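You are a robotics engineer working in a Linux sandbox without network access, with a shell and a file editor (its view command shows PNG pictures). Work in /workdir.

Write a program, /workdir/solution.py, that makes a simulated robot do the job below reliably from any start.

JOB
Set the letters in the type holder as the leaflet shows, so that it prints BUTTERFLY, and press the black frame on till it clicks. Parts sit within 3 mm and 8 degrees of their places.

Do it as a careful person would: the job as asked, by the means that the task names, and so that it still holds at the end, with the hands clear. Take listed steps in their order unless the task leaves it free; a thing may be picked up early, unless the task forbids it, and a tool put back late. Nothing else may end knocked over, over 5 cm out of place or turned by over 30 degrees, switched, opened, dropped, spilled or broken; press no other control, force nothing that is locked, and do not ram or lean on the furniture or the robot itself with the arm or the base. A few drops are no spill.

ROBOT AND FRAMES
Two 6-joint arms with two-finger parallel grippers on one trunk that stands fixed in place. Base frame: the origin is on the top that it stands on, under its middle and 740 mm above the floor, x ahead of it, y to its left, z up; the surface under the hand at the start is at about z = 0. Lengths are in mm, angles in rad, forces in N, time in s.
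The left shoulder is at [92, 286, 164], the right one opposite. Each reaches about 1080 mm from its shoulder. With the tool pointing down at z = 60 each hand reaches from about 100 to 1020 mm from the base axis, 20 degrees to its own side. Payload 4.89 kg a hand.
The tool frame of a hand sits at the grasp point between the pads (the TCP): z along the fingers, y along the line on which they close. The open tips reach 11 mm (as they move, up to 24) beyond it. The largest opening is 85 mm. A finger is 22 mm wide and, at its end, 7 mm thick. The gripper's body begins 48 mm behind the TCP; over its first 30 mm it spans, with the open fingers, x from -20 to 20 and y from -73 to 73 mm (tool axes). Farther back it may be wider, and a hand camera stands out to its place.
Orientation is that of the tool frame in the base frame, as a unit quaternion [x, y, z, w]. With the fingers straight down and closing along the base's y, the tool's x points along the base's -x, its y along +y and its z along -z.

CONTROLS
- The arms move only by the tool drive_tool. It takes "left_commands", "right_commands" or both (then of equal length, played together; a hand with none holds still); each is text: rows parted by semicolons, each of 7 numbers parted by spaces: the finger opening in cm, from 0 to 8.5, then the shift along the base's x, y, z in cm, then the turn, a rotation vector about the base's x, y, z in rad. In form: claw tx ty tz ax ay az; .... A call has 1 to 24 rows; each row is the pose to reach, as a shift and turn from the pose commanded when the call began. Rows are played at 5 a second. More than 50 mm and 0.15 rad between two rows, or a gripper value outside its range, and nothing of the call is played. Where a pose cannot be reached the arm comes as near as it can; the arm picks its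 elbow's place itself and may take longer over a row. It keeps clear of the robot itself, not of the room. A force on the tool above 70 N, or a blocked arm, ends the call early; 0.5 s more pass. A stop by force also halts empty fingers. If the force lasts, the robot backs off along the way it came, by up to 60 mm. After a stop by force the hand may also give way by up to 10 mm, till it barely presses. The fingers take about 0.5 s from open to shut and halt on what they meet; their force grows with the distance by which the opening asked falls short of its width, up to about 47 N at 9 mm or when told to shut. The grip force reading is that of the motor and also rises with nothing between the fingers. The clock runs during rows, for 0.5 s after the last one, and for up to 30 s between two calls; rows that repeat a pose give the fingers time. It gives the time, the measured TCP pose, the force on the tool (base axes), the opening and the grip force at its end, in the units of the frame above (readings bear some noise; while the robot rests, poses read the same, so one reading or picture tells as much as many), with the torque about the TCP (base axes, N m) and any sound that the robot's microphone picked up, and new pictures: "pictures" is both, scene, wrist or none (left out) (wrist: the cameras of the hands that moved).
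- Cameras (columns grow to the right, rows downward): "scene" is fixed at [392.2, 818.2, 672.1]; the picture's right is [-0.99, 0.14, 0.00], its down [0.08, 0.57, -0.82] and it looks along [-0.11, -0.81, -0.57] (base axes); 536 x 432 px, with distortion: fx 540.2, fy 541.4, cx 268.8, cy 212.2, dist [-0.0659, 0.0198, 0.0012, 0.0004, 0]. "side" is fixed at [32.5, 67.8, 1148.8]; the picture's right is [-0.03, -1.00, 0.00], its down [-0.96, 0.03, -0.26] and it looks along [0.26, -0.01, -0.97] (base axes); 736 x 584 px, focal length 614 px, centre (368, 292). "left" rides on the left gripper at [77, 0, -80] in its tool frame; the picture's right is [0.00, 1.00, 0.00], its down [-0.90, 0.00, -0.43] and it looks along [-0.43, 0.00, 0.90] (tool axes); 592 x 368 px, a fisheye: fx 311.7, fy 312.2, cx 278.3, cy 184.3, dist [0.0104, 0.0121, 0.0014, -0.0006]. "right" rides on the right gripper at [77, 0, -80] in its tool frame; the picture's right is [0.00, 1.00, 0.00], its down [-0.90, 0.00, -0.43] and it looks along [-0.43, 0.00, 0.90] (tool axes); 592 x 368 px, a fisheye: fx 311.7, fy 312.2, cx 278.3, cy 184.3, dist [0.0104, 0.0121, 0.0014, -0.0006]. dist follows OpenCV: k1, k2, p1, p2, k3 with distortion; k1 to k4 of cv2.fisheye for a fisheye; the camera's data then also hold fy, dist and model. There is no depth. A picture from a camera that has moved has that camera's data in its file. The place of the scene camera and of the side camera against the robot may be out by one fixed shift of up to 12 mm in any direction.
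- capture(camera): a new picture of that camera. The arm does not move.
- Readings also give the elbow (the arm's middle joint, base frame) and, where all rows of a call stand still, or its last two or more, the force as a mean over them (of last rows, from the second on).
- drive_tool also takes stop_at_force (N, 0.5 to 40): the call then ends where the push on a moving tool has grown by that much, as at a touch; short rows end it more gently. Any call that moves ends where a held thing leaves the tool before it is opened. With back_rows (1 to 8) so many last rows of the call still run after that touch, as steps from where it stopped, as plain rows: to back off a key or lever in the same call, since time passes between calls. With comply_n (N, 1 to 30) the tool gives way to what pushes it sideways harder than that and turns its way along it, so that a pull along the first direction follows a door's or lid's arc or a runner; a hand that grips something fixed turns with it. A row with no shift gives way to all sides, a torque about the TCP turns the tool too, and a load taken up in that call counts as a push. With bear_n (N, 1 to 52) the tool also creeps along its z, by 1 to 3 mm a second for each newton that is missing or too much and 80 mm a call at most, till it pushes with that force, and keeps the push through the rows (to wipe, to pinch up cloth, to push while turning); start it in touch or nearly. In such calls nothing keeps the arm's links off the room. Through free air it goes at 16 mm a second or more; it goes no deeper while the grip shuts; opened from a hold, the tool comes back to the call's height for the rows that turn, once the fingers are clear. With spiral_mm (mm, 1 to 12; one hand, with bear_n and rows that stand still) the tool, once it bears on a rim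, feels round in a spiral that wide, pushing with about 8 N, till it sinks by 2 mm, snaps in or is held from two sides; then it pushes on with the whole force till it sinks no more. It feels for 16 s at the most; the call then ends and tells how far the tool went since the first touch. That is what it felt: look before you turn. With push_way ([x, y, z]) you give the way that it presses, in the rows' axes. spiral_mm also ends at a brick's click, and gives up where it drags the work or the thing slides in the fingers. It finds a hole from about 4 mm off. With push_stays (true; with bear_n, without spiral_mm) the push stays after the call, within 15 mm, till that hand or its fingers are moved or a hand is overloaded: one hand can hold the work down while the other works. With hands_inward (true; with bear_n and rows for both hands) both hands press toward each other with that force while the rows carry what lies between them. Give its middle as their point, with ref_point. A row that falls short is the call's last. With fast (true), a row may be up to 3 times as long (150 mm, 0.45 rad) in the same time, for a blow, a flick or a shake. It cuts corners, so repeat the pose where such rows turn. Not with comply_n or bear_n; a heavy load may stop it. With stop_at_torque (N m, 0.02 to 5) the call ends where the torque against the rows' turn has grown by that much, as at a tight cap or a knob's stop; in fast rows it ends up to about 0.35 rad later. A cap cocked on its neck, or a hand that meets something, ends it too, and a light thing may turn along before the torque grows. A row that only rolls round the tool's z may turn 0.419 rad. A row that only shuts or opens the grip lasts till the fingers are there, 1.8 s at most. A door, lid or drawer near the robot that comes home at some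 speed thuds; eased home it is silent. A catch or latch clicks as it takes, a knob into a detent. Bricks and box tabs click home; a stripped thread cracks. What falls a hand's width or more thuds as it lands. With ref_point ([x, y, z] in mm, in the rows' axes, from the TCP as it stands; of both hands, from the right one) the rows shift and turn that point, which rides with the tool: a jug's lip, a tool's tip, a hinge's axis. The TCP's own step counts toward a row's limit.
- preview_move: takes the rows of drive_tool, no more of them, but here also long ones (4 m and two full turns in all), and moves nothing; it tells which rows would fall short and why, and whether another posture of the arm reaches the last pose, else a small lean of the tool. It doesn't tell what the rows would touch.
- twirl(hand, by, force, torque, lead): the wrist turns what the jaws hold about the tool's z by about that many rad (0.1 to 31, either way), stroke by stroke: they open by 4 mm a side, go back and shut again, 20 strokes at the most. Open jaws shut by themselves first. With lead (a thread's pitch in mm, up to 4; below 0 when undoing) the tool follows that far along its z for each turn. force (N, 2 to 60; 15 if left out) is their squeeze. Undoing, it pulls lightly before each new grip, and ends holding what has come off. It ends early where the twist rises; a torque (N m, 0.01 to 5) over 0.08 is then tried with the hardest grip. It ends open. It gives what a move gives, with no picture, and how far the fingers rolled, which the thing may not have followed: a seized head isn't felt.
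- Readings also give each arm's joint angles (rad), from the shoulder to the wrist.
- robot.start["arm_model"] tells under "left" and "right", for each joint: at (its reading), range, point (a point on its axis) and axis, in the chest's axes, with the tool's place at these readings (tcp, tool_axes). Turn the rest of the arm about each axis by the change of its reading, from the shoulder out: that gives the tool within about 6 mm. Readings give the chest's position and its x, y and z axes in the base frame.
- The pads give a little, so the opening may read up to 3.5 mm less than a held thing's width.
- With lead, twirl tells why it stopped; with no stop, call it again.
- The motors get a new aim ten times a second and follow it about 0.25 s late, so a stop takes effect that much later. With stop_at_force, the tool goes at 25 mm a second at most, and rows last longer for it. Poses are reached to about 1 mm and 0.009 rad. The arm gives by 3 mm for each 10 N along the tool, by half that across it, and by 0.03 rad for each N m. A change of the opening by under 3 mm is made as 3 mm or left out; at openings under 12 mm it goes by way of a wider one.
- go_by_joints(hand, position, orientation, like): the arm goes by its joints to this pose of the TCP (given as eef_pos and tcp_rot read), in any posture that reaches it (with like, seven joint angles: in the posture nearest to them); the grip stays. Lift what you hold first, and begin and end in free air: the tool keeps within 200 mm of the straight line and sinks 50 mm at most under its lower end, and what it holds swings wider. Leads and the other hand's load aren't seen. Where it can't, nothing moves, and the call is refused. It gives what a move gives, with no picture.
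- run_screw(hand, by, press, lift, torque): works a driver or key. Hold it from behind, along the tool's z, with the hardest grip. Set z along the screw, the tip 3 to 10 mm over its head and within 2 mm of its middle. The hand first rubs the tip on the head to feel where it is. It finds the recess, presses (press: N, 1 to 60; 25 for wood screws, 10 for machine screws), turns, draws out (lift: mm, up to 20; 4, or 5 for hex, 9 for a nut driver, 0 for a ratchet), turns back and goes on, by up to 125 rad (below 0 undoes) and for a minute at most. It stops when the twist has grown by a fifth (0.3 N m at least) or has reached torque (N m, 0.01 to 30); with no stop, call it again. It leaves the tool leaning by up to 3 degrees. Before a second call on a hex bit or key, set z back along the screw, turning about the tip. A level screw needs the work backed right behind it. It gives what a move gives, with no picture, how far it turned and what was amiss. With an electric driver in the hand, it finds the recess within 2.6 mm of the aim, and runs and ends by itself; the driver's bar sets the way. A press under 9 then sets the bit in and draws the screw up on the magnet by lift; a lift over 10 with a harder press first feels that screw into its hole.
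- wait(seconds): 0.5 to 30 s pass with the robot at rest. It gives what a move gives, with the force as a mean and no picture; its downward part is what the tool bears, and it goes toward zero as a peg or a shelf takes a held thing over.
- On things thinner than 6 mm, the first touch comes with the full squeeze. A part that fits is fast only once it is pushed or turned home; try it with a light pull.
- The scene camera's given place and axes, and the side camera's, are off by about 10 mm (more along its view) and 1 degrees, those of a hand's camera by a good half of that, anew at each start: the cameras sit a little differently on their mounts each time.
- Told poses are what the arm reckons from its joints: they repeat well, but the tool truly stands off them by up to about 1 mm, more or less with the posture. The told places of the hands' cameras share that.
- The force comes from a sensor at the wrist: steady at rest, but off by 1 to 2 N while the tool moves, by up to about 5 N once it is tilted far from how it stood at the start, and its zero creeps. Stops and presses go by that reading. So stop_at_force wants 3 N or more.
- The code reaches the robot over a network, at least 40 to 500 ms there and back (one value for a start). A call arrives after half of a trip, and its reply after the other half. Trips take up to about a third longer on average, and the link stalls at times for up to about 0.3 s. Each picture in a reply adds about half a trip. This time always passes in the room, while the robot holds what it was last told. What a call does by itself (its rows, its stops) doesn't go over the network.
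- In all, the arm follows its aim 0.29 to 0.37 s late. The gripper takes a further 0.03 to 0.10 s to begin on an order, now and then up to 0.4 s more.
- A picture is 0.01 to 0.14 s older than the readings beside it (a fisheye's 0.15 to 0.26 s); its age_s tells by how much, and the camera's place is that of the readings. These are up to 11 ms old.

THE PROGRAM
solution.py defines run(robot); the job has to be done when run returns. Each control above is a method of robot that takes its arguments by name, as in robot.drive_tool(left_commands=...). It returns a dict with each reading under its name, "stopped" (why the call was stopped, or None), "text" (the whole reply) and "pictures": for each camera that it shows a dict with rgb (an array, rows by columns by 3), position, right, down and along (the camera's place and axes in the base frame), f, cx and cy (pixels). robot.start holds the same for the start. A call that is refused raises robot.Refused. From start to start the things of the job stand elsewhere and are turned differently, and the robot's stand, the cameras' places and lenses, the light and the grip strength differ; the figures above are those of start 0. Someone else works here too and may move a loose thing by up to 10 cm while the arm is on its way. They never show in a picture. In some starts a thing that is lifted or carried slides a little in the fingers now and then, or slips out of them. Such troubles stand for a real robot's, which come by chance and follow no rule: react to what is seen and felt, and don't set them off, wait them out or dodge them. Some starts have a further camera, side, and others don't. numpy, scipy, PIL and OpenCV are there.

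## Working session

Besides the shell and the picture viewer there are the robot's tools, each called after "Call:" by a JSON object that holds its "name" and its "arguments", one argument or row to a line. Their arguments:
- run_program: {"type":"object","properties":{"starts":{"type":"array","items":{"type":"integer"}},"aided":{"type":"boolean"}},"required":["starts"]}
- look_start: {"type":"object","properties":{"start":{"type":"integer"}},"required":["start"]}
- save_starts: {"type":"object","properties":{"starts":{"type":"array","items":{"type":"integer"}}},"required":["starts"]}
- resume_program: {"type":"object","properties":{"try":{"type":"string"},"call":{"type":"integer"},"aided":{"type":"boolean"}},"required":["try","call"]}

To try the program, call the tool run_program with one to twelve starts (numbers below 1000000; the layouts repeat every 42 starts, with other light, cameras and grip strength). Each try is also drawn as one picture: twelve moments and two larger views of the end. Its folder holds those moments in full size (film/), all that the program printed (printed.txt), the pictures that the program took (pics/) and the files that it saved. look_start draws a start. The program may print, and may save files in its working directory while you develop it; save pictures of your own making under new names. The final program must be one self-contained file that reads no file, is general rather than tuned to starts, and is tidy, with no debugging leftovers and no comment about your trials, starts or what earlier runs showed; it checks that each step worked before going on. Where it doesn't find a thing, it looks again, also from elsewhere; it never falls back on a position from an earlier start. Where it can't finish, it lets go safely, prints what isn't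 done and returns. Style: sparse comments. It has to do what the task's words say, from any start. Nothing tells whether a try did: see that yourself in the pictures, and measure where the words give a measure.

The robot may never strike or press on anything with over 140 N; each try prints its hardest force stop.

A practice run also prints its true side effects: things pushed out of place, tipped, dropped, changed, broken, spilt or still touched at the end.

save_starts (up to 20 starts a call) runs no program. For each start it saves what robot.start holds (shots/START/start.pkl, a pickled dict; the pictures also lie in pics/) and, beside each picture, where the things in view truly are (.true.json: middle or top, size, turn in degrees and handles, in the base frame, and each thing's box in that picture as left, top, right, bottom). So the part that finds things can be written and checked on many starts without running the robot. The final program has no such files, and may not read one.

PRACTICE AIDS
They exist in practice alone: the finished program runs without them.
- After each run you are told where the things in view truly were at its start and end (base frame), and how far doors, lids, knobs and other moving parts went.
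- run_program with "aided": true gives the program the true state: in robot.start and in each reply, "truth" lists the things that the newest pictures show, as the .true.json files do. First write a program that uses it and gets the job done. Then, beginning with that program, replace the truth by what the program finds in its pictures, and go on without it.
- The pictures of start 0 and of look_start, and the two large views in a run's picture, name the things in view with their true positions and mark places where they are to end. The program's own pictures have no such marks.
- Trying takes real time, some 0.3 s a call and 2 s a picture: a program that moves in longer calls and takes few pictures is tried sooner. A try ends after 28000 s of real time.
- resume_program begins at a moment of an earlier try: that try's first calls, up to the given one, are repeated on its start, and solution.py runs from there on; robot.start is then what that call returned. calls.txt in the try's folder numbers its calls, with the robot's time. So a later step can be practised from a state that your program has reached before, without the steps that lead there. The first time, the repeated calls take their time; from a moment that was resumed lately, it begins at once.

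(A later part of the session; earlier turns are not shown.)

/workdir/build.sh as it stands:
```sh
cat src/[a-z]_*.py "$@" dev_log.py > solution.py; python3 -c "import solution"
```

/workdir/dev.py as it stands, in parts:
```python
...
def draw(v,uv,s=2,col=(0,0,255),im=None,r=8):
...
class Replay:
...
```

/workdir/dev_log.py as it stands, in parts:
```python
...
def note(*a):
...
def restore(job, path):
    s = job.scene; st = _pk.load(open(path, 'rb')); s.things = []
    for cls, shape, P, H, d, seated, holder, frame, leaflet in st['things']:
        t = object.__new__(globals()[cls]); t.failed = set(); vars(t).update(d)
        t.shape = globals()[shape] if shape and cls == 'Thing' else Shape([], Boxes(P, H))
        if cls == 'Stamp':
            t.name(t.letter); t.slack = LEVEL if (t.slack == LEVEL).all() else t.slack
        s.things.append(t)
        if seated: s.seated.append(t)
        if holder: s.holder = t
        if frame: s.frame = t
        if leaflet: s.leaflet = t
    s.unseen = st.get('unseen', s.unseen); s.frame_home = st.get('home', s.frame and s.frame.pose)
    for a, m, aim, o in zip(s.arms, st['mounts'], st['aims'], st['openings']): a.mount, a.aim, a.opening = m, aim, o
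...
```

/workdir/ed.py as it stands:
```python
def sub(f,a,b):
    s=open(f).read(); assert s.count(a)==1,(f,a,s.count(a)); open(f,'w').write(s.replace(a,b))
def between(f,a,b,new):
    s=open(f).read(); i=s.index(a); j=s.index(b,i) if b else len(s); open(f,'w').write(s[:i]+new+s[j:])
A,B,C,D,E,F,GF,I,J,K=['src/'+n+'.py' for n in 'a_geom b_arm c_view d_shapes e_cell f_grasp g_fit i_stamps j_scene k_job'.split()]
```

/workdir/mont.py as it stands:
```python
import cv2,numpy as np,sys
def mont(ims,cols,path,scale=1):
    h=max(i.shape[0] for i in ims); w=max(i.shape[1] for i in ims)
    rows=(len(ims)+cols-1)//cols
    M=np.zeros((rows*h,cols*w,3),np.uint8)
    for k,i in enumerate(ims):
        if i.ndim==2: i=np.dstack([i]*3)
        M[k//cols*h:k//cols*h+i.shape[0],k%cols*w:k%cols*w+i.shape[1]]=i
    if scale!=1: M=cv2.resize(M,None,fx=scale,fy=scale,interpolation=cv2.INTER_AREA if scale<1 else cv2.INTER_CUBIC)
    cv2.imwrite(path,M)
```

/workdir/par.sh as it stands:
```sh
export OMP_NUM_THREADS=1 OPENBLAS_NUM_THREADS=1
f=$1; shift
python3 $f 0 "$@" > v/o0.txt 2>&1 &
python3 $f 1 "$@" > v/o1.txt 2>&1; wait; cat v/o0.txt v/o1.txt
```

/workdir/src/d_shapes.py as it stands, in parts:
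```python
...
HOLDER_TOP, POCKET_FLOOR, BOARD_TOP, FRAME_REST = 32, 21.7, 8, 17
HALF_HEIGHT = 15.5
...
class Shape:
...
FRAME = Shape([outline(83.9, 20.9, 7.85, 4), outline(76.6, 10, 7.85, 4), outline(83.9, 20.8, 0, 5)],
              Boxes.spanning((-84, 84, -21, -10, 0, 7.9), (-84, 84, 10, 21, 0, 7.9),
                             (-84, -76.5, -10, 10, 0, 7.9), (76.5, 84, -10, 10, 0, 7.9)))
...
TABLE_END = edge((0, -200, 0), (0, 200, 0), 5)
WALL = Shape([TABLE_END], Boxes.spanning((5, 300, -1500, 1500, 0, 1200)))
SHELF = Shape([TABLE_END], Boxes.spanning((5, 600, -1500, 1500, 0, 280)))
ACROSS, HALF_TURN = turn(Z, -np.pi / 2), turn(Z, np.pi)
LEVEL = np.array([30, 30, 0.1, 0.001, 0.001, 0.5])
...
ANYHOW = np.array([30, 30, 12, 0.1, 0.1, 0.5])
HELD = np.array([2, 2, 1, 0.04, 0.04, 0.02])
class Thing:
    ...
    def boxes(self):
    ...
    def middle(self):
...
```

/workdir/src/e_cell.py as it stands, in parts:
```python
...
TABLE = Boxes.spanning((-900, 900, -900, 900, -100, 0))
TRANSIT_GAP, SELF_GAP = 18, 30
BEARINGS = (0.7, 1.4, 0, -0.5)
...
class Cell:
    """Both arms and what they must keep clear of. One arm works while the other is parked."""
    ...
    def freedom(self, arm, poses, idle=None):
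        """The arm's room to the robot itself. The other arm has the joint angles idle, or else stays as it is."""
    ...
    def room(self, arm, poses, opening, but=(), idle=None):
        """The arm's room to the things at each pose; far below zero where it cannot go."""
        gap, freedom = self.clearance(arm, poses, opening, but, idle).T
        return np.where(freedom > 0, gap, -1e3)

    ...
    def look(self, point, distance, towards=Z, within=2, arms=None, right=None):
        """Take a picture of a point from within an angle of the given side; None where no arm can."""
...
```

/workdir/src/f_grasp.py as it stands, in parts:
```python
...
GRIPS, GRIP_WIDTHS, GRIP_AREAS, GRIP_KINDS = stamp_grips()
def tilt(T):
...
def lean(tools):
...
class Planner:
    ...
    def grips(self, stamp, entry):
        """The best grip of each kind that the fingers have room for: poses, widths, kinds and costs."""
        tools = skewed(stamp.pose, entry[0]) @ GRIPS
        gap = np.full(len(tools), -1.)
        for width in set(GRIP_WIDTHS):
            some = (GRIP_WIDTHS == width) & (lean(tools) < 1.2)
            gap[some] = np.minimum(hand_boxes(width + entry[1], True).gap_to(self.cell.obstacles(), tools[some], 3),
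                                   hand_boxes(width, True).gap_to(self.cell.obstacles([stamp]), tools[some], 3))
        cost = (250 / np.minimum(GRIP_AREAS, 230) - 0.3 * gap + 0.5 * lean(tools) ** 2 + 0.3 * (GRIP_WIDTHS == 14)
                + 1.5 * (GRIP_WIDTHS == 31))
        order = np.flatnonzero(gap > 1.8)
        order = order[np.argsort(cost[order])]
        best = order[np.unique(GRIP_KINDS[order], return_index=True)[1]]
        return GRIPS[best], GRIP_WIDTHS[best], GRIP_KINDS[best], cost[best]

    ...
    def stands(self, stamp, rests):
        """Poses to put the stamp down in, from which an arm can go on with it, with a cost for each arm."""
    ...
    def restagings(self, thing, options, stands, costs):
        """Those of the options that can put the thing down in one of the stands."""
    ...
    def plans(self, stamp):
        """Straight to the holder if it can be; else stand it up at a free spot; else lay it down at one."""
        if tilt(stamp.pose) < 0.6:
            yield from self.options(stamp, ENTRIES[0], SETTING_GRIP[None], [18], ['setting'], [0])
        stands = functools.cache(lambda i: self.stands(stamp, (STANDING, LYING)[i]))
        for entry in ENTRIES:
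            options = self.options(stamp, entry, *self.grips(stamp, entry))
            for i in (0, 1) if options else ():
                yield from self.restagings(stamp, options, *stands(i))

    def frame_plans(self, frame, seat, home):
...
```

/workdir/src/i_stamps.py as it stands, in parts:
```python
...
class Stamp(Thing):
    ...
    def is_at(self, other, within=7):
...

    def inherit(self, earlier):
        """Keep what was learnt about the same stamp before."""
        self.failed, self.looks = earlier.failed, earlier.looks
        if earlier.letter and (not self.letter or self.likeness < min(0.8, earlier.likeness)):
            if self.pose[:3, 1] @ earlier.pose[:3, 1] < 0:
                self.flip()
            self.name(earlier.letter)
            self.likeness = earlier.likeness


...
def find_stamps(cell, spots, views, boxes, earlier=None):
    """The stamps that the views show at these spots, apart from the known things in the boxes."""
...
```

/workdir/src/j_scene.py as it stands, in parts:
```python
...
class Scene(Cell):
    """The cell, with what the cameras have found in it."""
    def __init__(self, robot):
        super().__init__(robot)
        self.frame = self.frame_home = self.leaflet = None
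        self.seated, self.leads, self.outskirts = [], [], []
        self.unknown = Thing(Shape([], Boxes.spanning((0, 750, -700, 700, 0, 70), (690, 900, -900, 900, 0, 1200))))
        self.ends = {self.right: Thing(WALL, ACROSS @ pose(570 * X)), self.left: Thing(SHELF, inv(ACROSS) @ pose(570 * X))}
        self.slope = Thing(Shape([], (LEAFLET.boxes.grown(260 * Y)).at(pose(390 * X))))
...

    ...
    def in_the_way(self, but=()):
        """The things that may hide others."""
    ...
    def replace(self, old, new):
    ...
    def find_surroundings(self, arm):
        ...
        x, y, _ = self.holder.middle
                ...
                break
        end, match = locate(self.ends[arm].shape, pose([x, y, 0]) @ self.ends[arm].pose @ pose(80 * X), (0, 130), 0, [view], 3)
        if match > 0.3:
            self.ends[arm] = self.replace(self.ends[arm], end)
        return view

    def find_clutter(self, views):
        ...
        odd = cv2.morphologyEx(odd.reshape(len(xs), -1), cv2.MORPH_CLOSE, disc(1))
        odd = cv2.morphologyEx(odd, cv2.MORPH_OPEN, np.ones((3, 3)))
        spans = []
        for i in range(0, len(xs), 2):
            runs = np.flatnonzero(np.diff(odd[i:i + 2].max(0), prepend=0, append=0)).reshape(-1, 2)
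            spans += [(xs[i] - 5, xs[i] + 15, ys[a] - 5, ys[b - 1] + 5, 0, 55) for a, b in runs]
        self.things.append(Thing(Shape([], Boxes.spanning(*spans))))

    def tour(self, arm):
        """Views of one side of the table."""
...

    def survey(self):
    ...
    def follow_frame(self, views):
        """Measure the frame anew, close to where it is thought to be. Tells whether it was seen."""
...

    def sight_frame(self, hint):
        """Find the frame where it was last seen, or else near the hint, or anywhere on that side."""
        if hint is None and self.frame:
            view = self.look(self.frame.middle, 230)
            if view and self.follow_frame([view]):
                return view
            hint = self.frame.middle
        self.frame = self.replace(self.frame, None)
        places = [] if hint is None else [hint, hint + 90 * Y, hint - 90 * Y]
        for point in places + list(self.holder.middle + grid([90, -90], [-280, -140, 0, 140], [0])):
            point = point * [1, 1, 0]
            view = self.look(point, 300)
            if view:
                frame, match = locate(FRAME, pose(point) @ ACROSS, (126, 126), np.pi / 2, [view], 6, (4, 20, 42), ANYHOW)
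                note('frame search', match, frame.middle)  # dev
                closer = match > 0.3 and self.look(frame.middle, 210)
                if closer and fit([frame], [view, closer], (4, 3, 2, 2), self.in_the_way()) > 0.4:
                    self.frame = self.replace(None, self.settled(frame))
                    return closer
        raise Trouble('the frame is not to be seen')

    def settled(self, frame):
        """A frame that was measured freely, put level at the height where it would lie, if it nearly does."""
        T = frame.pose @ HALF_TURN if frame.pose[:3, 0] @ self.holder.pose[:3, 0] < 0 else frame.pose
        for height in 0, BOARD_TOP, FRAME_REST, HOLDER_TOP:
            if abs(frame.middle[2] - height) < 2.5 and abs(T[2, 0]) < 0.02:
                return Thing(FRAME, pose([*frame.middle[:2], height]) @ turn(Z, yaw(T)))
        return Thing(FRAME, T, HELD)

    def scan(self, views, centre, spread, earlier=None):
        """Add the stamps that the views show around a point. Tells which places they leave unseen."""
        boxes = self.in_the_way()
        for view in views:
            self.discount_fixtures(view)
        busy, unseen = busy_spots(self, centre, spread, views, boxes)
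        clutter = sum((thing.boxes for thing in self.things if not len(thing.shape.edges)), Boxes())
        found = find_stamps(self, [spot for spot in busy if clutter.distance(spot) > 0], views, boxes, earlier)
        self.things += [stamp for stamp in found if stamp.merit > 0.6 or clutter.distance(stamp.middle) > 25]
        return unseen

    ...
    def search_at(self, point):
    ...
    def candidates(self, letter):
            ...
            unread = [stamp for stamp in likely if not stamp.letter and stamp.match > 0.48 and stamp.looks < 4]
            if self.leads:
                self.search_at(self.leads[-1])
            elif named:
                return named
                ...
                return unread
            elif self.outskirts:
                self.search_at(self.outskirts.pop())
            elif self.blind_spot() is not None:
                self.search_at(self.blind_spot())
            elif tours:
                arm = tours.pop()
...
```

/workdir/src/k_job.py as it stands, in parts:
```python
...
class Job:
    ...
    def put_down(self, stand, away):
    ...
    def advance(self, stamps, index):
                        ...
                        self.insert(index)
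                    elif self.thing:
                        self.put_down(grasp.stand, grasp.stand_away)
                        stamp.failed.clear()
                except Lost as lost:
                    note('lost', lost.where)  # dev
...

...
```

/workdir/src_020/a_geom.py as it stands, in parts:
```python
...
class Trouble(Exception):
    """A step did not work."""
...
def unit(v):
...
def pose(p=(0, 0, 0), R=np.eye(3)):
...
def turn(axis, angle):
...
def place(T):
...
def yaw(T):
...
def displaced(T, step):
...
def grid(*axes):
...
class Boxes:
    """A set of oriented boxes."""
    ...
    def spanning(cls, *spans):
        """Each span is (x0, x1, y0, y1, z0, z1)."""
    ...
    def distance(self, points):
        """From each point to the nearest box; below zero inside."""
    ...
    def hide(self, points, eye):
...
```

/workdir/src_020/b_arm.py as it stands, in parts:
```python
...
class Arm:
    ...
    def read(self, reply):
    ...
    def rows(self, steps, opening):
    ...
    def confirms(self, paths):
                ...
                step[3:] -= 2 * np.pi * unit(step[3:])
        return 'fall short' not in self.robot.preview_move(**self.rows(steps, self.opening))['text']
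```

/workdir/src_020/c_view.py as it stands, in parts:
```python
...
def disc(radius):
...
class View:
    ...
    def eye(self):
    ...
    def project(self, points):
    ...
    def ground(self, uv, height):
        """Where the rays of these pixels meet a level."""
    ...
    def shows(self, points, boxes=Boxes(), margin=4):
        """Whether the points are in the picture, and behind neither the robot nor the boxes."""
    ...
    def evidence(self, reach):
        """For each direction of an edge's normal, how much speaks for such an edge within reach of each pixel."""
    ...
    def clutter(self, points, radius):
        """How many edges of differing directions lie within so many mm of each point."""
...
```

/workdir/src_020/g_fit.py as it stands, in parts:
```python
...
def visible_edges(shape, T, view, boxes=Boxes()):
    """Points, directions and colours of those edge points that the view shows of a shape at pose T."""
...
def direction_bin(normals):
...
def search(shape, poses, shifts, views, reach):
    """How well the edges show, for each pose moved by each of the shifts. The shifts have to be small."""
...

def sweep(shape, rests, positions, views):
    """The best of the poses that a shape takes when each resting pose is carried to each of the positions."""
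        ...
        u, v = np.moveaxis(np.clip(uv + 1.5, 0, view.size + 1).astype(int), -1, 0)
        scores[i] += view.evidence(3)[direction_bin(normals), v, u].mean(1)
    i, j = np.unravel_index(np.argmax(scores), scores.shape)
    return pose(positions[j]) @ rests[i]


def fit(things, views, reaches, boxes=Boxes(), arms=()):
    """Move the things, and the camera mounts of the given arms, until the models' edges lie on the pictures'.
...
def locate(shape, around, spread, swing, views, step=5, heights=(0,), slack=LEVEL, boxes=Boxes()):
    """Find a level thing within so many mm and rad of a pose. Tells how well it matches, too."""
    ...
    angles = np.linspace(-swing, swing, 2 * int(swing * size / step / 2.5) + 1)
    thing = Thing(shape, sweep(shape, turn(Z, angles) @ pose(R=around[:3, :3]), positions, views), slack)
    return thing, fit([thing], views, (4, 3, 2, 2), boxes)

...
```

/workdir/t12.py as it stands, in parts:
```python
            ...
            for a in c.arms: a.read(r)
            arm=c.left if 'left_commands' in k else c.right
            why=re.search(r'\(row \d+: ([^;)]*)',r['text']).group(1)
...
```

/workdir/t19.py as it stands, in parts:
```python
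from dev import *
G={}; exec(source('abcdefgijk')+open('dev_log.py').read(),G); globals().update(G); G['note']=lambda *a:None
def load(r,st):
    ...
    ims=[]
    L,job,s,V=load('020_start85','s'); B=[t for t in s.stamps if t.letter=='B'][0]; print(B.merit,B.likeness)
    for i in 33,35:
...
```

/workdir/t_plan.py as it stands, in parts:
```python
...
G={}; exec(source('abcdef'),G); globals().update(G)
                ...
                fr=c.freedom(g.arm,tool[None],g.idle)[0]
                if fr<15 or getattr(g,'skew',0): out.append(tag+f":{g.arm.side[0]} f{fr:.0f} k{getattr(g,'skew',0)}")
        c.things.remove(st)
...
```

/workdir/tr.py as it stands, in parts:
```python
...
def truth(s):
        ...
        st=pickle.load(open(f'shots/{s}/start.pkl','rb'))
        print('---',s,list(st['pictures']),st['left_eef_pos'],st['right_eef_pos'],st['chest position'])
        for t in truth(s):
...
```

View /workdir/v/a.png

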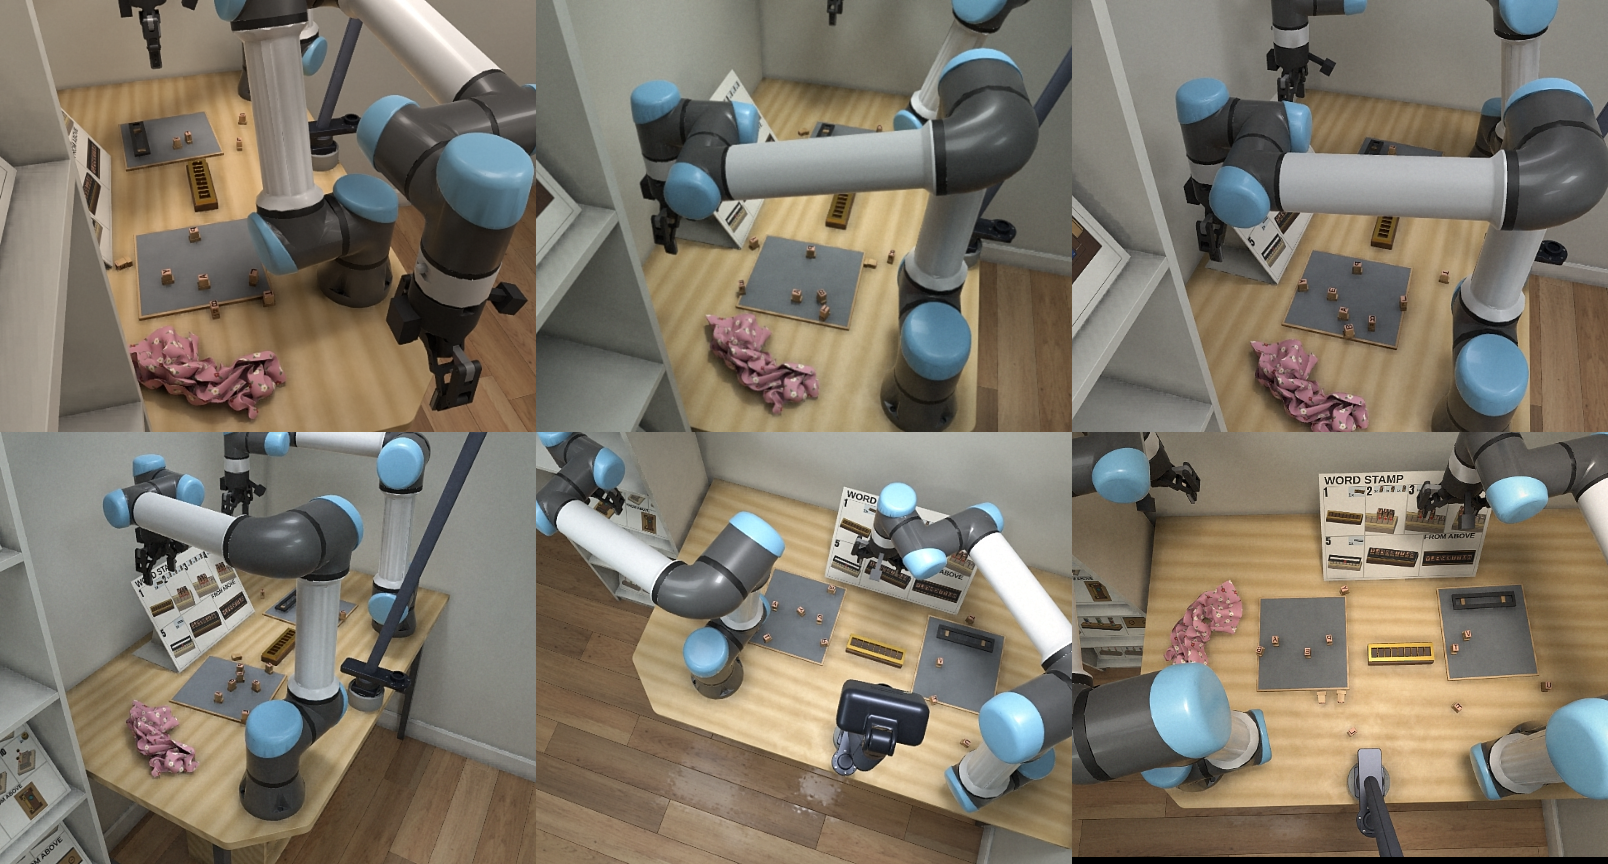

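```bash
cd /workdir; python3 - <<'E'
from dev import *
import json
from tr import truth
A=[];b=[]
for s,pts in (18,[(10,0),(143,431)]),(9,[(10,0),(155,431)]),(41,[(12,0),(155,431)]),(39,[(0,12),(100,431)]):
    d=json.load(open(f'shots/{s}/pics/000_scene.json')); p=np.array(d['position'])
    f=[t for t in truth(s) if 'fabric' in t['name']][0]['centre']; h=np.array([f[0]-70,f[1]-527,0])
    K=np.array([[d['f'],0,d['cx']],[0,d.get('fy',d['f']),d['cy']],[0,0,1]])
    n=cv2.undistortPoints(np.float32(pts)[:,None],K,np.array(d.get('dist',[0]*5),float))[:,0]
    r=np.c_[n,np.ones(2)]@np.array([d['right'],d['down'],d['along']])
    for q in r:
        m=np.array([-q[1],q[0]]); m/=np.linalg.norm(m); A.append(m); b.append(m@(p-h)[:2])
A=np.array(A);b=np.array(b); x=np.linalg.lstsq(A,b,rcond=None)[0]; print(x,A@x-b)
E
cat > t23.py <<'E'
from t19 import *
L,job,s,V=load('023_start96','s')
ims=[]
true=Thing(FRAME,pose([428,-390,17])@turn(Z,np.radians(-98)))
for k in sorted(V):
    v=V[k]
    if (k<20 and v.shows(true.middle[None])[0] and v.eye[2]>350) or k in (178,179,188,189,190):
        im=draw(v,v.project(visible_edges(FRAME,true.pose,v)[0][::3]),1,r=4)
        if k<20: im=draw(v,v.project(visible_edges(FRAME,s.frame.pose,v)[0]),1,(255,0,0),im,r=4)
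        t=Thing(FRAME,true.pose); print(k,v.eye.round(),round(fit([t],[v],(4,3,2,2)),2),t.middle)
        ims.append(cv2.putText(im,str(k),(3,15),0,.6,(255,255,255),2))
mont(ims[:6],3,'v/a.png',.9)
E
python3 t23.py
```

```text
[150.74 710.5 ] [-12.9   -8.11   8.27  24.89   2.75   8.94   0.67 -28.16]
4 [328.  -0. 402.] 0.69 [ 427.16 -389.4    17.  ]
9 [ 346. -418.  402.] 0.67 [ 427.07 -390.55   17.02]
178 [ 566. -301.  306.] 0.67 [ 427.63 -389.59   17.  ]
179 [ 439. -352.  216.] 0.58 [ 427.86 -390.28   16.97]
188 [ 544. -404.  306.] 0.71 [ 427.76 -390.22   17.02]
189 [ 430. -388.  221.] 0.68 [ 427.44 -390.15   16.99]
190 [ 432. -387.  244.] 0.65 [ 427.43 -390.     16.99]
```

View /workdir/v/a.png

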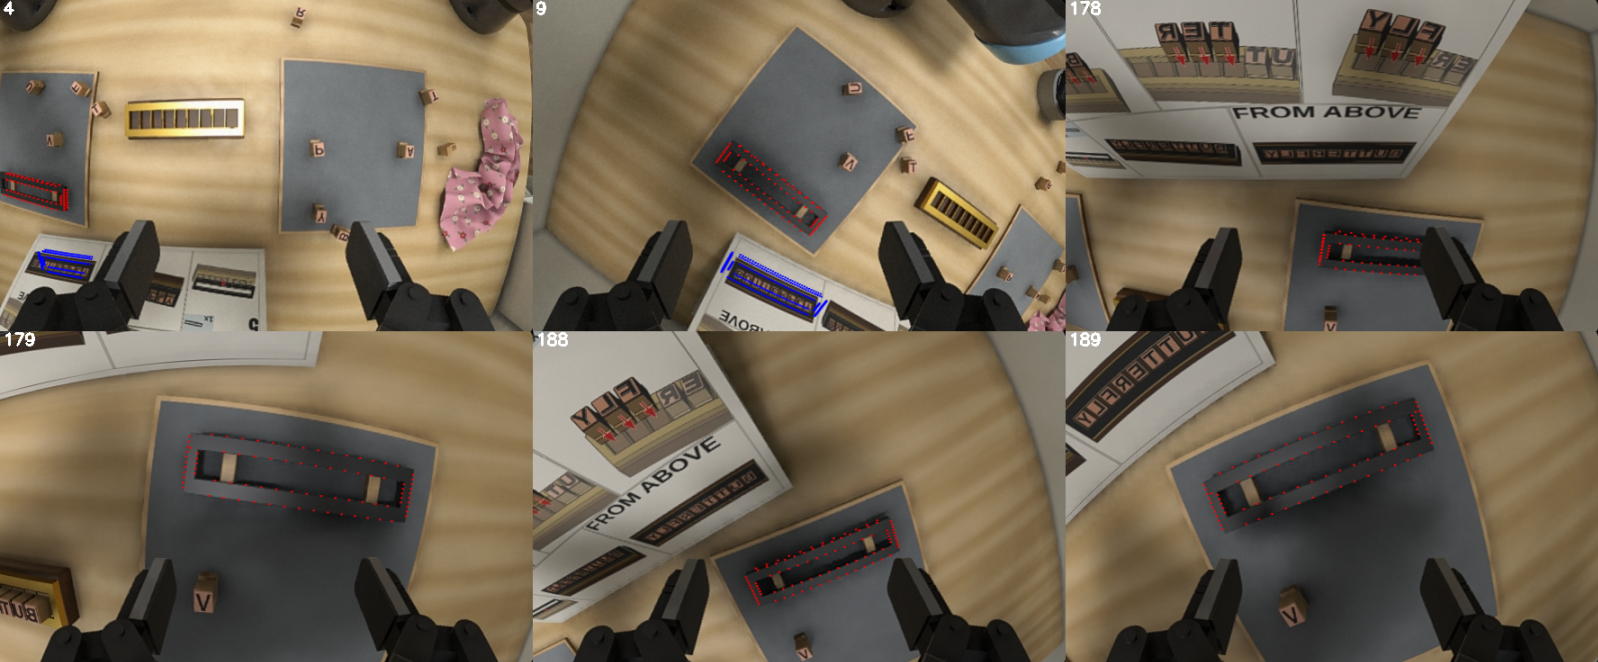

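```bash
cd /workdir; cat > t24.py <<'E'
from t19 import *
L,job,s,V=load('023_start95',0)
import re
for i in list(range(40,46))+[48,49,50,55,56,57,62,63]:
    n,k,r=L[i]
    if n=='preview_move': print(i,n,k.get('right_commands',k.get('left_commands'))[:4],r['text'][:150].replace('\n',' '))
    elif 'right_eef_pos' in r:
        for a in s.arms: a.read(r)
        a=s.right
        print(i,r['right_eef_pos'],a.joints,'gap',a.gap,'free %.0f'%s.freedom(a,a.tcp[None])[0],r['right_force'])
E
python3 t24.py; grep -B1 -A7 "gap" runs/023_start95/notes.txt | sed -n '12,24p' | cut -c1-140; grep -E "> U" runs/023_start95/notes.txt | tail -3
```

```text
40 [177.3, -146.4, 689.7] [ 0.69 -0.06  0.56  0.5   1.57  0.83] gap 85.3 free 52 [0.2, 0.0, -0.5]
41 preview_move 8.50 every row is in reach
42 [168.5, -315.2, 74.8] [ 0.35 -0.24  2.52  1.65  1.87 -0.39] gap 38.3 free 30 [-1.0, -1.0, 0.5]
43 [153.4, -333.2, 46.5] [ 0.3  -0.23  2.63  1.76  1.9  -0.43] gap 38.3 free 9 [-0.6, -0.8, 0.4]
44 [153.4, -333.1, 46.5] [ 0.3  -0.24  2.63  1.76  1.9  -0.43] gap 38.3 free 9 [-0.7, -0.8, 0.5]
45 [174.8, -309.1, 84.9] [ 0.36 -0.24  2.49  1.61  1.87 -0.38] gap 38.3 free 39 [-0.4, -1.4, -0.2]
48 preview_move 8.50 every row is in reach
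49 [171.2, -316.9, 74.9] [ 0.3  -0.24  2.52  1.65  1.86  2.78] gap 38.3 free 31 [-0.7, -1.2, 0.8]
50 [153.2, -333.7, 45.3] [ 0.3  -0.23  2.63  1.77  1.9   2.72] gap 38.3 free 9 [-0.4, -1.0, 0.5]
55 preview_move 8.50 every row is in reach
56 [150.1, -337.6, 84.3] [ 0.32 -0.18  2.51  1.51  1.93 -0.31] gap 38.1 free 1 [-0.9, -1.8, 0.5]
57 [150.1, -337.7, 84.3] [ 0.32 -0.18  2.51  1.51  1.93 -0.31] gap 38.1 free 1 [-0.9, -1.9, 0.5]
62 preview_move 8.50 every row is in reach
63 [157.3, -339.0, 94.5] [ 0.42 -0.09  2.45  1.45  1.99 -0.23] gap 38.1 free 5 [-1.1, -1.6, -0.6]
167 268s gap 18.10
170 275s hold [0.58 0.59] [ 0.18  0.15 -0.67  0.01  0.01  0.  ]
172 280s put [0.4  0.22 0.07]
174 284s > U U [150.4  -19.78  15.5 ] 0 ('right', 0.7, 'setting', 0) False
177 291s seen U 0.50 0.96 [-0.26  0.04 -0.    0.   -0.    0.04]
179 297s gap 18.10
182 307s holder 0.74 [ 0.19 -0.13  0.12  0.    0.   -0.  ]
182 307s holder 0.74 [ 0.19 -0.13  0.11  0.    0.   -0.  ]
182 307s hold [0.28 0.58] [ 0.27  1.34 -0.49 -0.   -0.01 -0.  ]
184 312s holder 0.68 [ 0.21 -0.17 -0.22  0.   -0.    0.  ]
184 312s hold [0.54 0.35] [ 0.07 -0.1  -0.11 -0.   -0.    0.  ]
186 315s down (0, 0) [-0.37  0.17 10.03]
189 320s down (-0.9, 0) [-1.   -0.    2.13]
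159 246s > U U [ 143.03 -344.47   15.49] 0 ('left', 0, np.int64(7280), 0.3) [150.  -20.   15.5]
163 252s > U U [ 143.03 -344.47   15.49] 0 ('right', 0.7, np.int64(3576), -0.3) [150.  -20.   15.5]
174 284s > U U [150.4  -19.78  15.5 ] 0 ('right', 0.7, 'setting', 0) False
```

```bash
cd /workdir; python3 - <<'E'
from ed import *
sub(E,"TRANSIT_GAP, SELF_GAP = 18, 30","TRANSIT_GAP, SELF_GAP, LEAST_SELF_GAP = 18, 30, 11")
sub(E,"return np.where(freedom > 0, gap, -1e3)","return np.where(freedom > LEAST_SELF_GAP, gap, -1e3)")
sub(F,"""            some = (GRIP_WIDTHS == width) & (lean(tools) < 1.2)
""","""            some = (GRIP_WIDTHS == width) & (lean(tools) < 1.2) & (GRIP_AREAS > 140 * (entry[0] != 0 or width == 31))
""")
sub(F,"""            for i in (0, 1) if options else ():
                yield from self.restagings(stamp, options, *stands(i))
""","""            for i in [0, 1][::-1 if entry[0] and tilt(stamp.pose) > 0.6 else 1] if options else ():
                yield from self.restagings(stamp, options, *stands(i))
""")
sub(D,"SHELF = Shape([TABLE_END], Boxes.spanning((5, 600, -1500, 1500, 0, 280)))","SHELF = Shape([TABLE_END], Boxes.spanning((5, 600, -1500, 1500, 0, 280), (15, 600, -1500, -110, 0, 1200)))")
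sub(J,"self.left: Thing(SHELF, inv(ACROSS) @ pose(570 * X))}","self.left: Thing(SHELF, inv(ACROSS) @ pose([570, -900, 0]))}")
sub(J,"""        end, match = locate(self.ends[arm].shape, pose([x, y, 0]) @ self.ends[arm].pose @ pose(80 * X), (0, 130), 0, [view], 3)
        if match > 0.3:
            self.ends[arm] = self.replace(self.ends[arm], end)
        return view
""","""        around = pose([x, y, 0]) @ turn(Z, -arm.sign * np.pi / 2) @ pose(650 * X)
        end, match = locate(self.ends[arm].shape, around, (0, 130), 0, [view], 3)
        self.replace(self.ends[arm], end if match > 0.3 else Thing(end.shape, around @ pose(-60 * X)))
        return view
""")
between(J,"        odd = cv2.morphologyEx(odd, cv2.MORPH_OPEN","    def tour(",'''        odd = cv2.morphologyEx(odd, cv2.MORPH_OPEN, np.ones((3, 3)))
        spans = []
        for (mask, height), i in itertools.product([(odd, 20), (cv2.erode(odd, disc(2)), 50)], range(0, len(xs), 2)):
            runs = np.flatnonzero(np.diff(mask[i:i + 2].max(0), prepend=0, append=0)).reshape(-1, 2)
            spans += [(xs[i] - 5, xs[i] + 15, ys[a] - 5, ys[b - 1] + 5, 0, height) for a, b in runs]
        self.clutter = self.replace(self.clutter, Thing(Shape([], Boxes.spanning(*spans))))

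''')
sub(J,"self.frame = self.frame_home = self.leaflet = None","self.frame = self.frame_home = self.leaflet = self.clutter = None")
between(J,"        clutter = sum((thing.boxes for thing","        return unseen",'''        clutter = self.clutter.boxes
        found = find_stamps(self, [spot for spot in busy if clutter.distance(spot * [1, 1, 0]) > 0], views, boxes, earlier)
        self.things += [stamp for stamp in found if stamp.merit > 0.6 or clutter.distance(stamp.middle) > 25 or earlier and stamp.is_at(earlier, 3)]
''')
sub('dev_log.py',"    s.unseen = st.get(","    s.clutter = [t for t in s.things if not len(t.shape.edges)][-1]\n    s.unseen = st.get(")
# frame finding
sub(GF,"""def sweep(shape, rests, positions, views):""","""def sweep(shape, rests, positions, views, boxes):""")
sub(GF,"""        scores[i] += view.evidence(3)[direction_bin(normals), v, u].mean(1)
""","""        scores[i] += view.evidence(3)[direction_bin(normals), v, u].mean(1)
    scores *= np.any([~boxes.hide(positions + 5 * Z, view.eye) for view in views], 0)
""")
E
grep -n "locate(" src/*.py | cut -c1-190
```

```text
src/g_fit.py:84:def locate(shape, around, spread, swing, views, step=5, heights=(0,), slack=LEVEL, boxes=Boxes()):
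src/g_fit.py:96:    sightings = [locate(thing.shape, start, (39, 39), 0.06, [view], 3, np.arange(-24, 25, 6), LEVEL + 12 * np.eye(6)[2])[0] for view in views]
src/j_scene.py:42:            holder, match = locate(HOLDER, pose([x - 50, y, 0]) @ ACROSS, (160, 200), 0.5, [view], 5, (-12, 0, 12), LEVEL + 12 * np.eye(6)[2])
src/j_scene.py:65:            board, match = locate(BOARD, pose([x + 50, y - 245 * arm.sign, 0]), (130, 130), 0.4, [view], 6)
src/j_scene.py:70:        end, match = locate(self.ends[arm].shape, around, (0, 130), 0, [view], 3)
src/j_scene.py:106:                self.leaflet, match = locate(LEAFLET, pose(self.holder.middle + 200 * X), (120, 120), 0.2, [self.survey_view], 6)
src/j_scene.py:113:        self.leaflet, match = locate(LEAFLET, pose((self.holder.middle - self.leaflet.middle) * Y) @ self.leaflet.pose, (0, 120), 0, views, 3)
src/j_scene.py:123:        frame, match = locate(FRAME, around, (150, 180), 0.6, wide)
src/j_scene.py:126:            frame, match = locate(FRAME, frame.pose, (10, 16), 0.04, near, 2)
src/j_scene.py:141:            guesses.append(locate(HOLDER, guesses[0], (spread, spread), swing, [view], 2 + spread / 50, boxes=hidden)[0].pose)
src/j_scene.py:164:        frame, match = locate(FRAME, self.frame.pose, (12, 12), 0.05, views, 2, slack=self.frame.slack, boxes=self.in_the_way([self.frame]))
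src/j_scene.py:184:                frame, match = locate(FRAME, pose(point) @ ACROSS, (126, 126), np.pi / 2, [view], 6, (4, 20, 42), ANYHOW)
```

```bash
cd /workdir; python3 - <<'E'
from ed import *
sub(GF,"def sweep(shape, rests, positions, views, boxes):","def sweep(shape, rests, positions, views, screen):")
sub(GF,"scores *= np.any([~boxes.hide(positions + 5 * Z, view.eye) for view in views], 0)","scores *= ~screen.hide(positions, views[0].eye)")
sub(GF,'''slack=LEVEL, boxes=Boxes()):
    """Find a level thing within so many mm and rad of a pose. Tells how well it matches, too."""''','''slack=LEVEL, boxes=Boxes(), screen=Boxes()):
    """Find a level thing within so many mm and rad of a pose, but not behind the screen. Tells how well it matches, too."""''')
sub(GF,"positions, views), slack)","positions, views, screen), slack)")
sub(J,"frame, match = locate(FRAME, around, (150, 180), 0.6, wide)","frame, match = locate(FRAME, around, (150, 180), 0.6, wide, screen=self.leaflet.boxes)")
between(J,"    def sight_frame(self","    def scan(self",'''    def sight_frame(self, hint):
        """Find the frame where it was last seen, or else near the hint, or anywhere on that side. Gives a view of it."""
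        if hint is None and self.frame:
            view = self.look(self.frame.middle, 230)
            if view and self.follow_frame([view]):
                return view
            hint = self.frame.middle
        self.frame = self.replace(self.frame, None)
        places = [] if hint is None else [hint, hint + 90 * Y, hint - 90 * Y]
        for point in places + list(self.holder.middle + grid([90, -90], [-280, -140, 0, 140], [0])):
            point = point * [1, 1, 0]
            view = self.look(point, 300)
            if view:
                rough, match = locate(FRAME, pose(point) @ ACROSS, (126, 126), np.pi / 2, [view], 6, (4, 20, 42), ANYHOW,
                                      self.in_the_way([self.holder]), self.leaflet.boxes)
                note('frame search', match, rough.middle)  # dev
                closer = match > 0.3 and self.look(rough.middle, 210, unit(rough.pose[:3, 0]) * 0.3 + Z)
                if closer and self.settle_frame(rough, [view, closer]):
                    return closer
        raise Trouble('the frame is not to be seen')

    def settle_frame(self, rough, views):
        """Work out what the frame lies on, or else how it leans. Tells whether the views bear that out."""
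        ray, boxes = rough.middle - views[0].eye, self.in_the_way()
        heading = yaw(rough.pose @ HALF_TURN if rough.pose[:3, 0] @ self.holder.pose[:3, 0] < 0 else rough.pose)
        fits = [locate(FRAME, pose(rough.middle + ray * (height - rough.middle[2]) / ray[2]) @ turn(Z, heading), (20, 20), 0.08, views, 2.5, boxes=boxes)
                for height in (0, BOARD_TOP, FRAME_REST, HOLDER_TOP, POCKET_FLOOR + 2 * HALF_HEIGHT)]
        for start, _ in sorted(fits, key=lambda pair: -pair[1])[:2]:
            frame = Thing(FRAME, start.pose, ANYHOW)
            match = fit([frame], views, (6, 4, 3, 2, 2), boxes) - 0.06
            fits.append((Thing(FRAME, frame.pose, HELD), match))
        frame, match = max(fits, key=lambda pair: pair[1])
        note('frame settled', np.array([m for _, m in fits]), frame.middle)  # dev
        if match > 0.4:
            self.frame = self.replace(None, frame)
        return match > 0.4

''')
# lying stamps are all the job's; stand them up when a letter is missing
sub(J,"""            elif self.outskirts:
                self.search_at(self.outskirts.pop())
""","""            elif self.outskirts:
                self.search_at(self.outskirts.pop())
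            elif lying:
                return lying
""")
sub(J,"""            if self.leads:
                self.search_at(self.leads[-1])
""","""            lying = [stamp for stamp in likely if stamp.letter and stamp.likeness < 0.88 and tilt(stamp.pose) > 0.6 and stamp.looks < 4]
            if self.leads:
                self.search_at(self.leads[-1])
""")
sub(K,"""                    elif self.thing:
                        self.put_down(grasp.stand, grasp.stand_away)
                        stamp.failed.clear()
""","""                    elif self.thing:
                        self.thing.renew()
                        self.put_down(grasp.stand, grasp.stand_away)
""")
sub(I,"""    def inherit(self, earlier):""","""    def renew(self):
        \"\"\"Forget what went wrong at its old place, and let its letter be read again.\"\"\"
        self.failed, self.looks, self.likeness, self.slack = set(), 0, min(self.likeness, 0.75), LEVEL

    def inherit(self, earlier):""")
E
cat > t25.py <<'E'
from t19 import *
L,job,s,V=load('023_start96',8)
s.frame=s.replace(s.frame,None); 
for a,b in (178,179),(188,189):
    t0=time.time(); v=V[a]; point=v.ground(v.centre[None]+[0,-40],0)[0]
    rough,m=locate(FRAME, pose(point) @ ACROSS, (126, 126), np.pi / 2, [v], 6, (4, 20, 42), ANYHOW, s.in_the_way([s.holder]), s.leaflet.boxes); print(point,m,rough.middle)
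    G['note']=print; print(s.settle_frame(rough,[v,V[b]]),time.time()-t0); s.frame=s.replace(s.frame,None)
L,job,s,V=load('020_start85',8); s.frame=s.replace(s.frame,None); v=V[238]
rough,m=locate(FRAME, pose([266,52,0]) @ ACROSS, (126, 126), np.pi / 2, [v], 6, (4, 20, 42), ANYHOW, s.in_the_way([s.holder]), s.leaflet.boxes); print(m,rough.middle); s.settle_frame(rough,[v,V[239]])
s=Scene(Replay('runs/023_start96')); s.survey(); print(s.frame.middle,''.join(t.letter or '?' for t in s.stamps),len(s.clutter.boxes.poses))
import resource; print(resource.getrusage(resource.RUSAGE_SELF).ru_maxrss/1e3)
E
python3 t25.py; time bash par.sh t_plan.py
```

```text
[ 566.96 -300.73    0.  ] 0.48303865155644704 [ 439.23 -360.51   10.55]
frame settled [0.31 0.29 0.5  0.22 0.26 0.45 0.35] [ 431.73 -359.92   17.03]
True 6.4789814949035645
[ 543.64 -406.01    0.  ] 0.6439354533958191 [ 421.39 -393.59    5.08]
frame settled [0.24 0.36 0.7  0.19 0.32 0.64 0.64] [ 427.68 -390.19   16.99]
True 6.23921012878418
0.6746826492229694 [344.45  52.31  -1.17]
frame settled [0.7  0.43 0.27 0.3  0.21 0.67 0.67] [344.21  52.13  -0.13]
[ 427.45 -389.86   16.81] VTTYRAULPBFE 28
1163.708
0 t(207,110 T90):l f13 k0 r(209,61 T90):l f14 k0
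6 u(162,-354 T0):r f13 k0.3 t(281,-385 T0):l f12 k0
18 b(346,444 T0):l f15 k0 l(259,388 T0):r f15 k0
26 u(179,-447 T0):r f14 k0
32 u(84,-308 T0):NONE
34 u(171,-390 T0):NONE
38 t(189,334 T0):r f15 k0
40 u(37,-309 T0):NONE
11 u(143,-344 T0):NONE
19 y(514,78 T90):l f137 k0.55 y(514,78 T90):l f137 k0.55
21 b(513,46 T90):l f136 k-0.55 u(144,-351 T0):NONE
23 u(123,-272 T90):l f13 k0
25 l(178,38 T90):l f14 k0
27 t(327,-199 T90):r f39 k-0.55
29 t(331,-362 T0):r f12 k0
real	3m20.948s
user	6m3.035s
sys	0m0.441s
```

```bash
cd /workdir; cat > x_prev.py <<'E'
def run(robot):
    import pickle, re
    L = pickle.load(open('/workdir/runs/023_start95/log.pkl', 'rb'))
    last = np.array(L[43][1]['right_commands'].split(';')[-1].split(), float)
    s = Cell(robot); a = s.right
    inward = unit((a.shoulder - place(a.tcp)) * [1, 1, 0])
    for opening in 1.0, 3.0, 3.8, 6.0, 8.5:
        out = []
        for d in -6, -3, 0, 3, 6, 12, 20:
            step = np.r_[last[1:4] * 10 + d * inward, last[4:]]
            t = robot.preview_move(**a.rows([step], opening * 10))['text']
            m = re.search(r'short by ([0-9.]+)', t)
            out.append('%d(f%.0f):%s' % (d, s.freedom(a, displaced(a.aim, step)[None])[0], m.group(1) if m else 'ok'))
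        print(opening, *out)
E
bash build.sh x_prev.py
```

```text
(no output)
```

Call:
{"name": "resume_program", "arguments": {
  "try": "023_start95",
  "call": 42
}}

```text
start 95: the program ran to its end; ended at 136 s after 35 calls; force stops 0; side effects: none; picture: runs/024_start95/film.png
truly, at the start (base frame, mm): letter b stamp middle [359.0, 241.0, 23.0], turned 8.0 degrees; letter u stamp middle [143.0, -344.0, 15.0], turned 49.0 degrees; letter t stamp middle [204.0, 201.0, 23.0], turned 15.0 degrees; letter t stamp middle [325.0, -183.0, 23.0], turned -102.0 degrees; letter e stamp middle [386.0, 176.0, 23.0], turned 18.0 degrees; letter r stamp middle [200.0, 353.0, 7.0], turned 105.0 degrees; letter f stamp middle [241.0, -190.0, 23.0], turned -23.0 degrees; letter l stamp middle [228.0, 281.0, 23.0], turned -81.0 degrees; letter y stamp middle [456.0, 263.0, 19.0], turned -99.0 degrees; clamp frame middle [387.0, -302.0, 21.0], turned -90.0 degrees; stamp leaflet middle [574.0, -46.0, 133.0], turned -88.0 degrees; floral fabric middle [336.0, 480.0, 24.0], its own corners [[270.0, 570.0, 5.0], [211.0, 474.0, 0.0], [350.0, 391.0, 26.0], [460.0, 393.0, 1.0]], 23% lying open; type holder middle [267.0, -47.0, 16.0], turned -90.0 degrees; letter a stamp middle [308.0, 288.0, 23.0], turned -85.0 degrees; letter v stamp middle [292.0, -242.0, 23.0], turned -85.0 degrees; letter p stamp middle [320.0, 149.0, 23.0], turned -78.0 degrees
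truly, at the end (base frame, mm): letter b stamp middle [267.0, -115.0, 37.0], turned -90.0 degrees; letter u stamp middle [143.0, -344.0, 15.0], turned 49.0 degrees; letter t stamp middle [204.0, 201.0, 23.0], turned 15.0 degrees; letter t stamp middle [325.0, -183.0, 23.0], turned -102.0 degrees; letter e stamp middle [386.0, 176.0, 23.0], turned 18.0 degrees; letter r stamp middle [200.0, 353.0, 7.0], turned 105.0 degrees; letter f stamp middle [241.0, -190.0, 23.0], turned -23.0 degrees; letter l stamp middle [228.0, 281.0, 23.0], turned -81.0 degrees; letter y stamp middle [456.0, 263.0, 19.0], turned -99.0 degrees; clamp frame middle [387.0, -302.0, 21.0], turned -90.0 degrees; letter v stamp middle [292.0, -242.0, 23.0], turned -85.0 degrees; type board middle [307.0, -302.0, 9.0], turned -90.0 degrees; type holder middle [267.0, -47.0, 16.0], turned -90.0 degrees
1.0 -6(f6):ok -3(f3):ok 0(f0):13.0 3(f-3):16.0 6(f-6):20.0 12(f-12):27.0 20(f-19):35.0
3.0 -6(f6):ok -3(f3):ok 0(f0):13.0 3(f-3):16.0 6(f-6):20.0 12(f-12):27.0 20(f-19):35.0
3.8 -6(f6):ok -3(f3):ok 0(f0):13.0 3(f-3):16.0 6(f-6):20.0 12(f-12):27.0 20(f-19):35.0
6.0 -6(f6):ok -3(f3):ok 0(f0):13.0 3(f-3):16.0 6(f-6):20.0 12(f-12):27.0 20(f-19):35.0
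8.5 -6(f6):ok -3(f3):ok 0(f0):13.0 3(f-3):16.0 6(f-6):20.0 12(f-12):27.0 20(f-19):35.0
calls 36 real 6 cpu 1
```

```bash
cd /workdir; python3 - <<'E'
from ed import *
sub(F,"""        cost = (250 / np.minimum(GRIP_AREAS, 230) - 0.3 * gap + 0.5 * lean(tools) ** 2 + 0.3 * (GRIP_WIDTHS == 14)
                + 1.5 * (GRIP_WIDTHS == 31))
""","""        to_base = np.min([norm((place(tools @ pose(7 * Z)) - arm.shoulder)[:, :2], axis=1) for arm in self.cell.arms], 0)
        cost = (250 / np.minimum(GRIP_AREAS, 230) - 0.3 * gap + 0.5 * lean(tools) ** 2 + 0.3 * (GRIP_WIDTHS == 14)
                + 1.5 * (GRIP_WIDTHS == 31) + np.maximum(0, 131 - to_base))
""")
sub(F,"(GRIP_AREAS > 140 * (entry[0] != 0 or width == 31))","(GRIP_AREAS > (140 if width == 31 else 90 * (entry[0] != 0)))")
sub(E,"LEAST_SELF_GAP = 18, 30, 11","LEAST_SELF_GAP = 18, 32, 12")
sub(J,"(20, 20), 0.08, views, 2.5, boxes=boxes)","(39, 39), 0.08, views, 3, boxes=boxes)")
s=open('t_plan.py').read()
s=s.replace("""f":{g.arm.side[0]} f{fr:.0f} k{getattr(g,'skew',0)}")""","""f":{g.arm.side[0]} f{fr:.0f} k{g.skew} w{g.width} l{lean(tool):.1f} a{GRIP_AREAS[abs(GRIPS-g.grip).sum((1,2)).argmin()]}")""").replace("fr<15","fr<22")
open('t_plan.py','w').write(s)
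E
time bash par.sh t_plan.py 32 34 40 11 21 6 26 27 19 4; python3 t25.py | head -3
```

```text
32 u(84,-308 T0):r f17 k0 w14 l1.0 a111 t(202,316 T0):r f17 k0 w18 l0.0 a224
40 u(37,-309 T0):r f16 k0 w18 l0.9 a69
21 b(513,46 T90):l f136 k-0.55 w31 l0.0 a187 u(144,-351 T0):r f12 k0 w18 l0.9 a69
26 u(179,-447 T0):r f17 k0 w14 l1.0 a201
19 y(514,78 T90):l f137 k0.55 w31 l0.0 a187 y(514,78 T90):l f137 k0.55 w31 l0.0 a187
34 u(171,-390 T0):r f17 k0 w14 l0.9 a112
11 u(143,-344 T0):r f17 k0 w18 l0.9 a69
6 u(162,-354 T0):r f18 k0 w18 l0.9 a112 t(281,-385 T0):l f12 k0 w18 l0.0 a224
27 t(327,-199 T90):r f39 k-0.55 w31 l0.0 a187
[ 566.96 -300.73    0.  ] 0.48303865155644704 [ 439.23 -360.51   10.55]
frame settled [0.33 0.29 0.61 0.22 0.28 0.55 0.27] [ 427.67 -390.16   17.01]
True 6.653014421463013
real	0m45.330s
user	1m13.577s
sys	0m0.325s
Traceback (most recent call last):
  File "/workdir/t25.py", line 10, in <module>
    s=Scene(Replay('runs/023_start96')); s.survey(); print(s.frame.middle,''.join(t.letter or '?' for t in s.stamps),len(s.clutter.boxes.poses))
                                         ~~~~~~~~^^
  File "<string>", line 1313, in survey
  File "<string>", line 1299, in tour
  File "<string>", line 698, in look
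  File "<string>", line 649, in travel
  File "<string>", line 642, in passable
  File "<string>", line 321, in confirms
  File "/workdir/dev.py", line 54, in f
    if s.log[s.i][0]!=n: print('diverged',s.i); raise End()
                                                ^^^^^^^^^^^
dev.End
```

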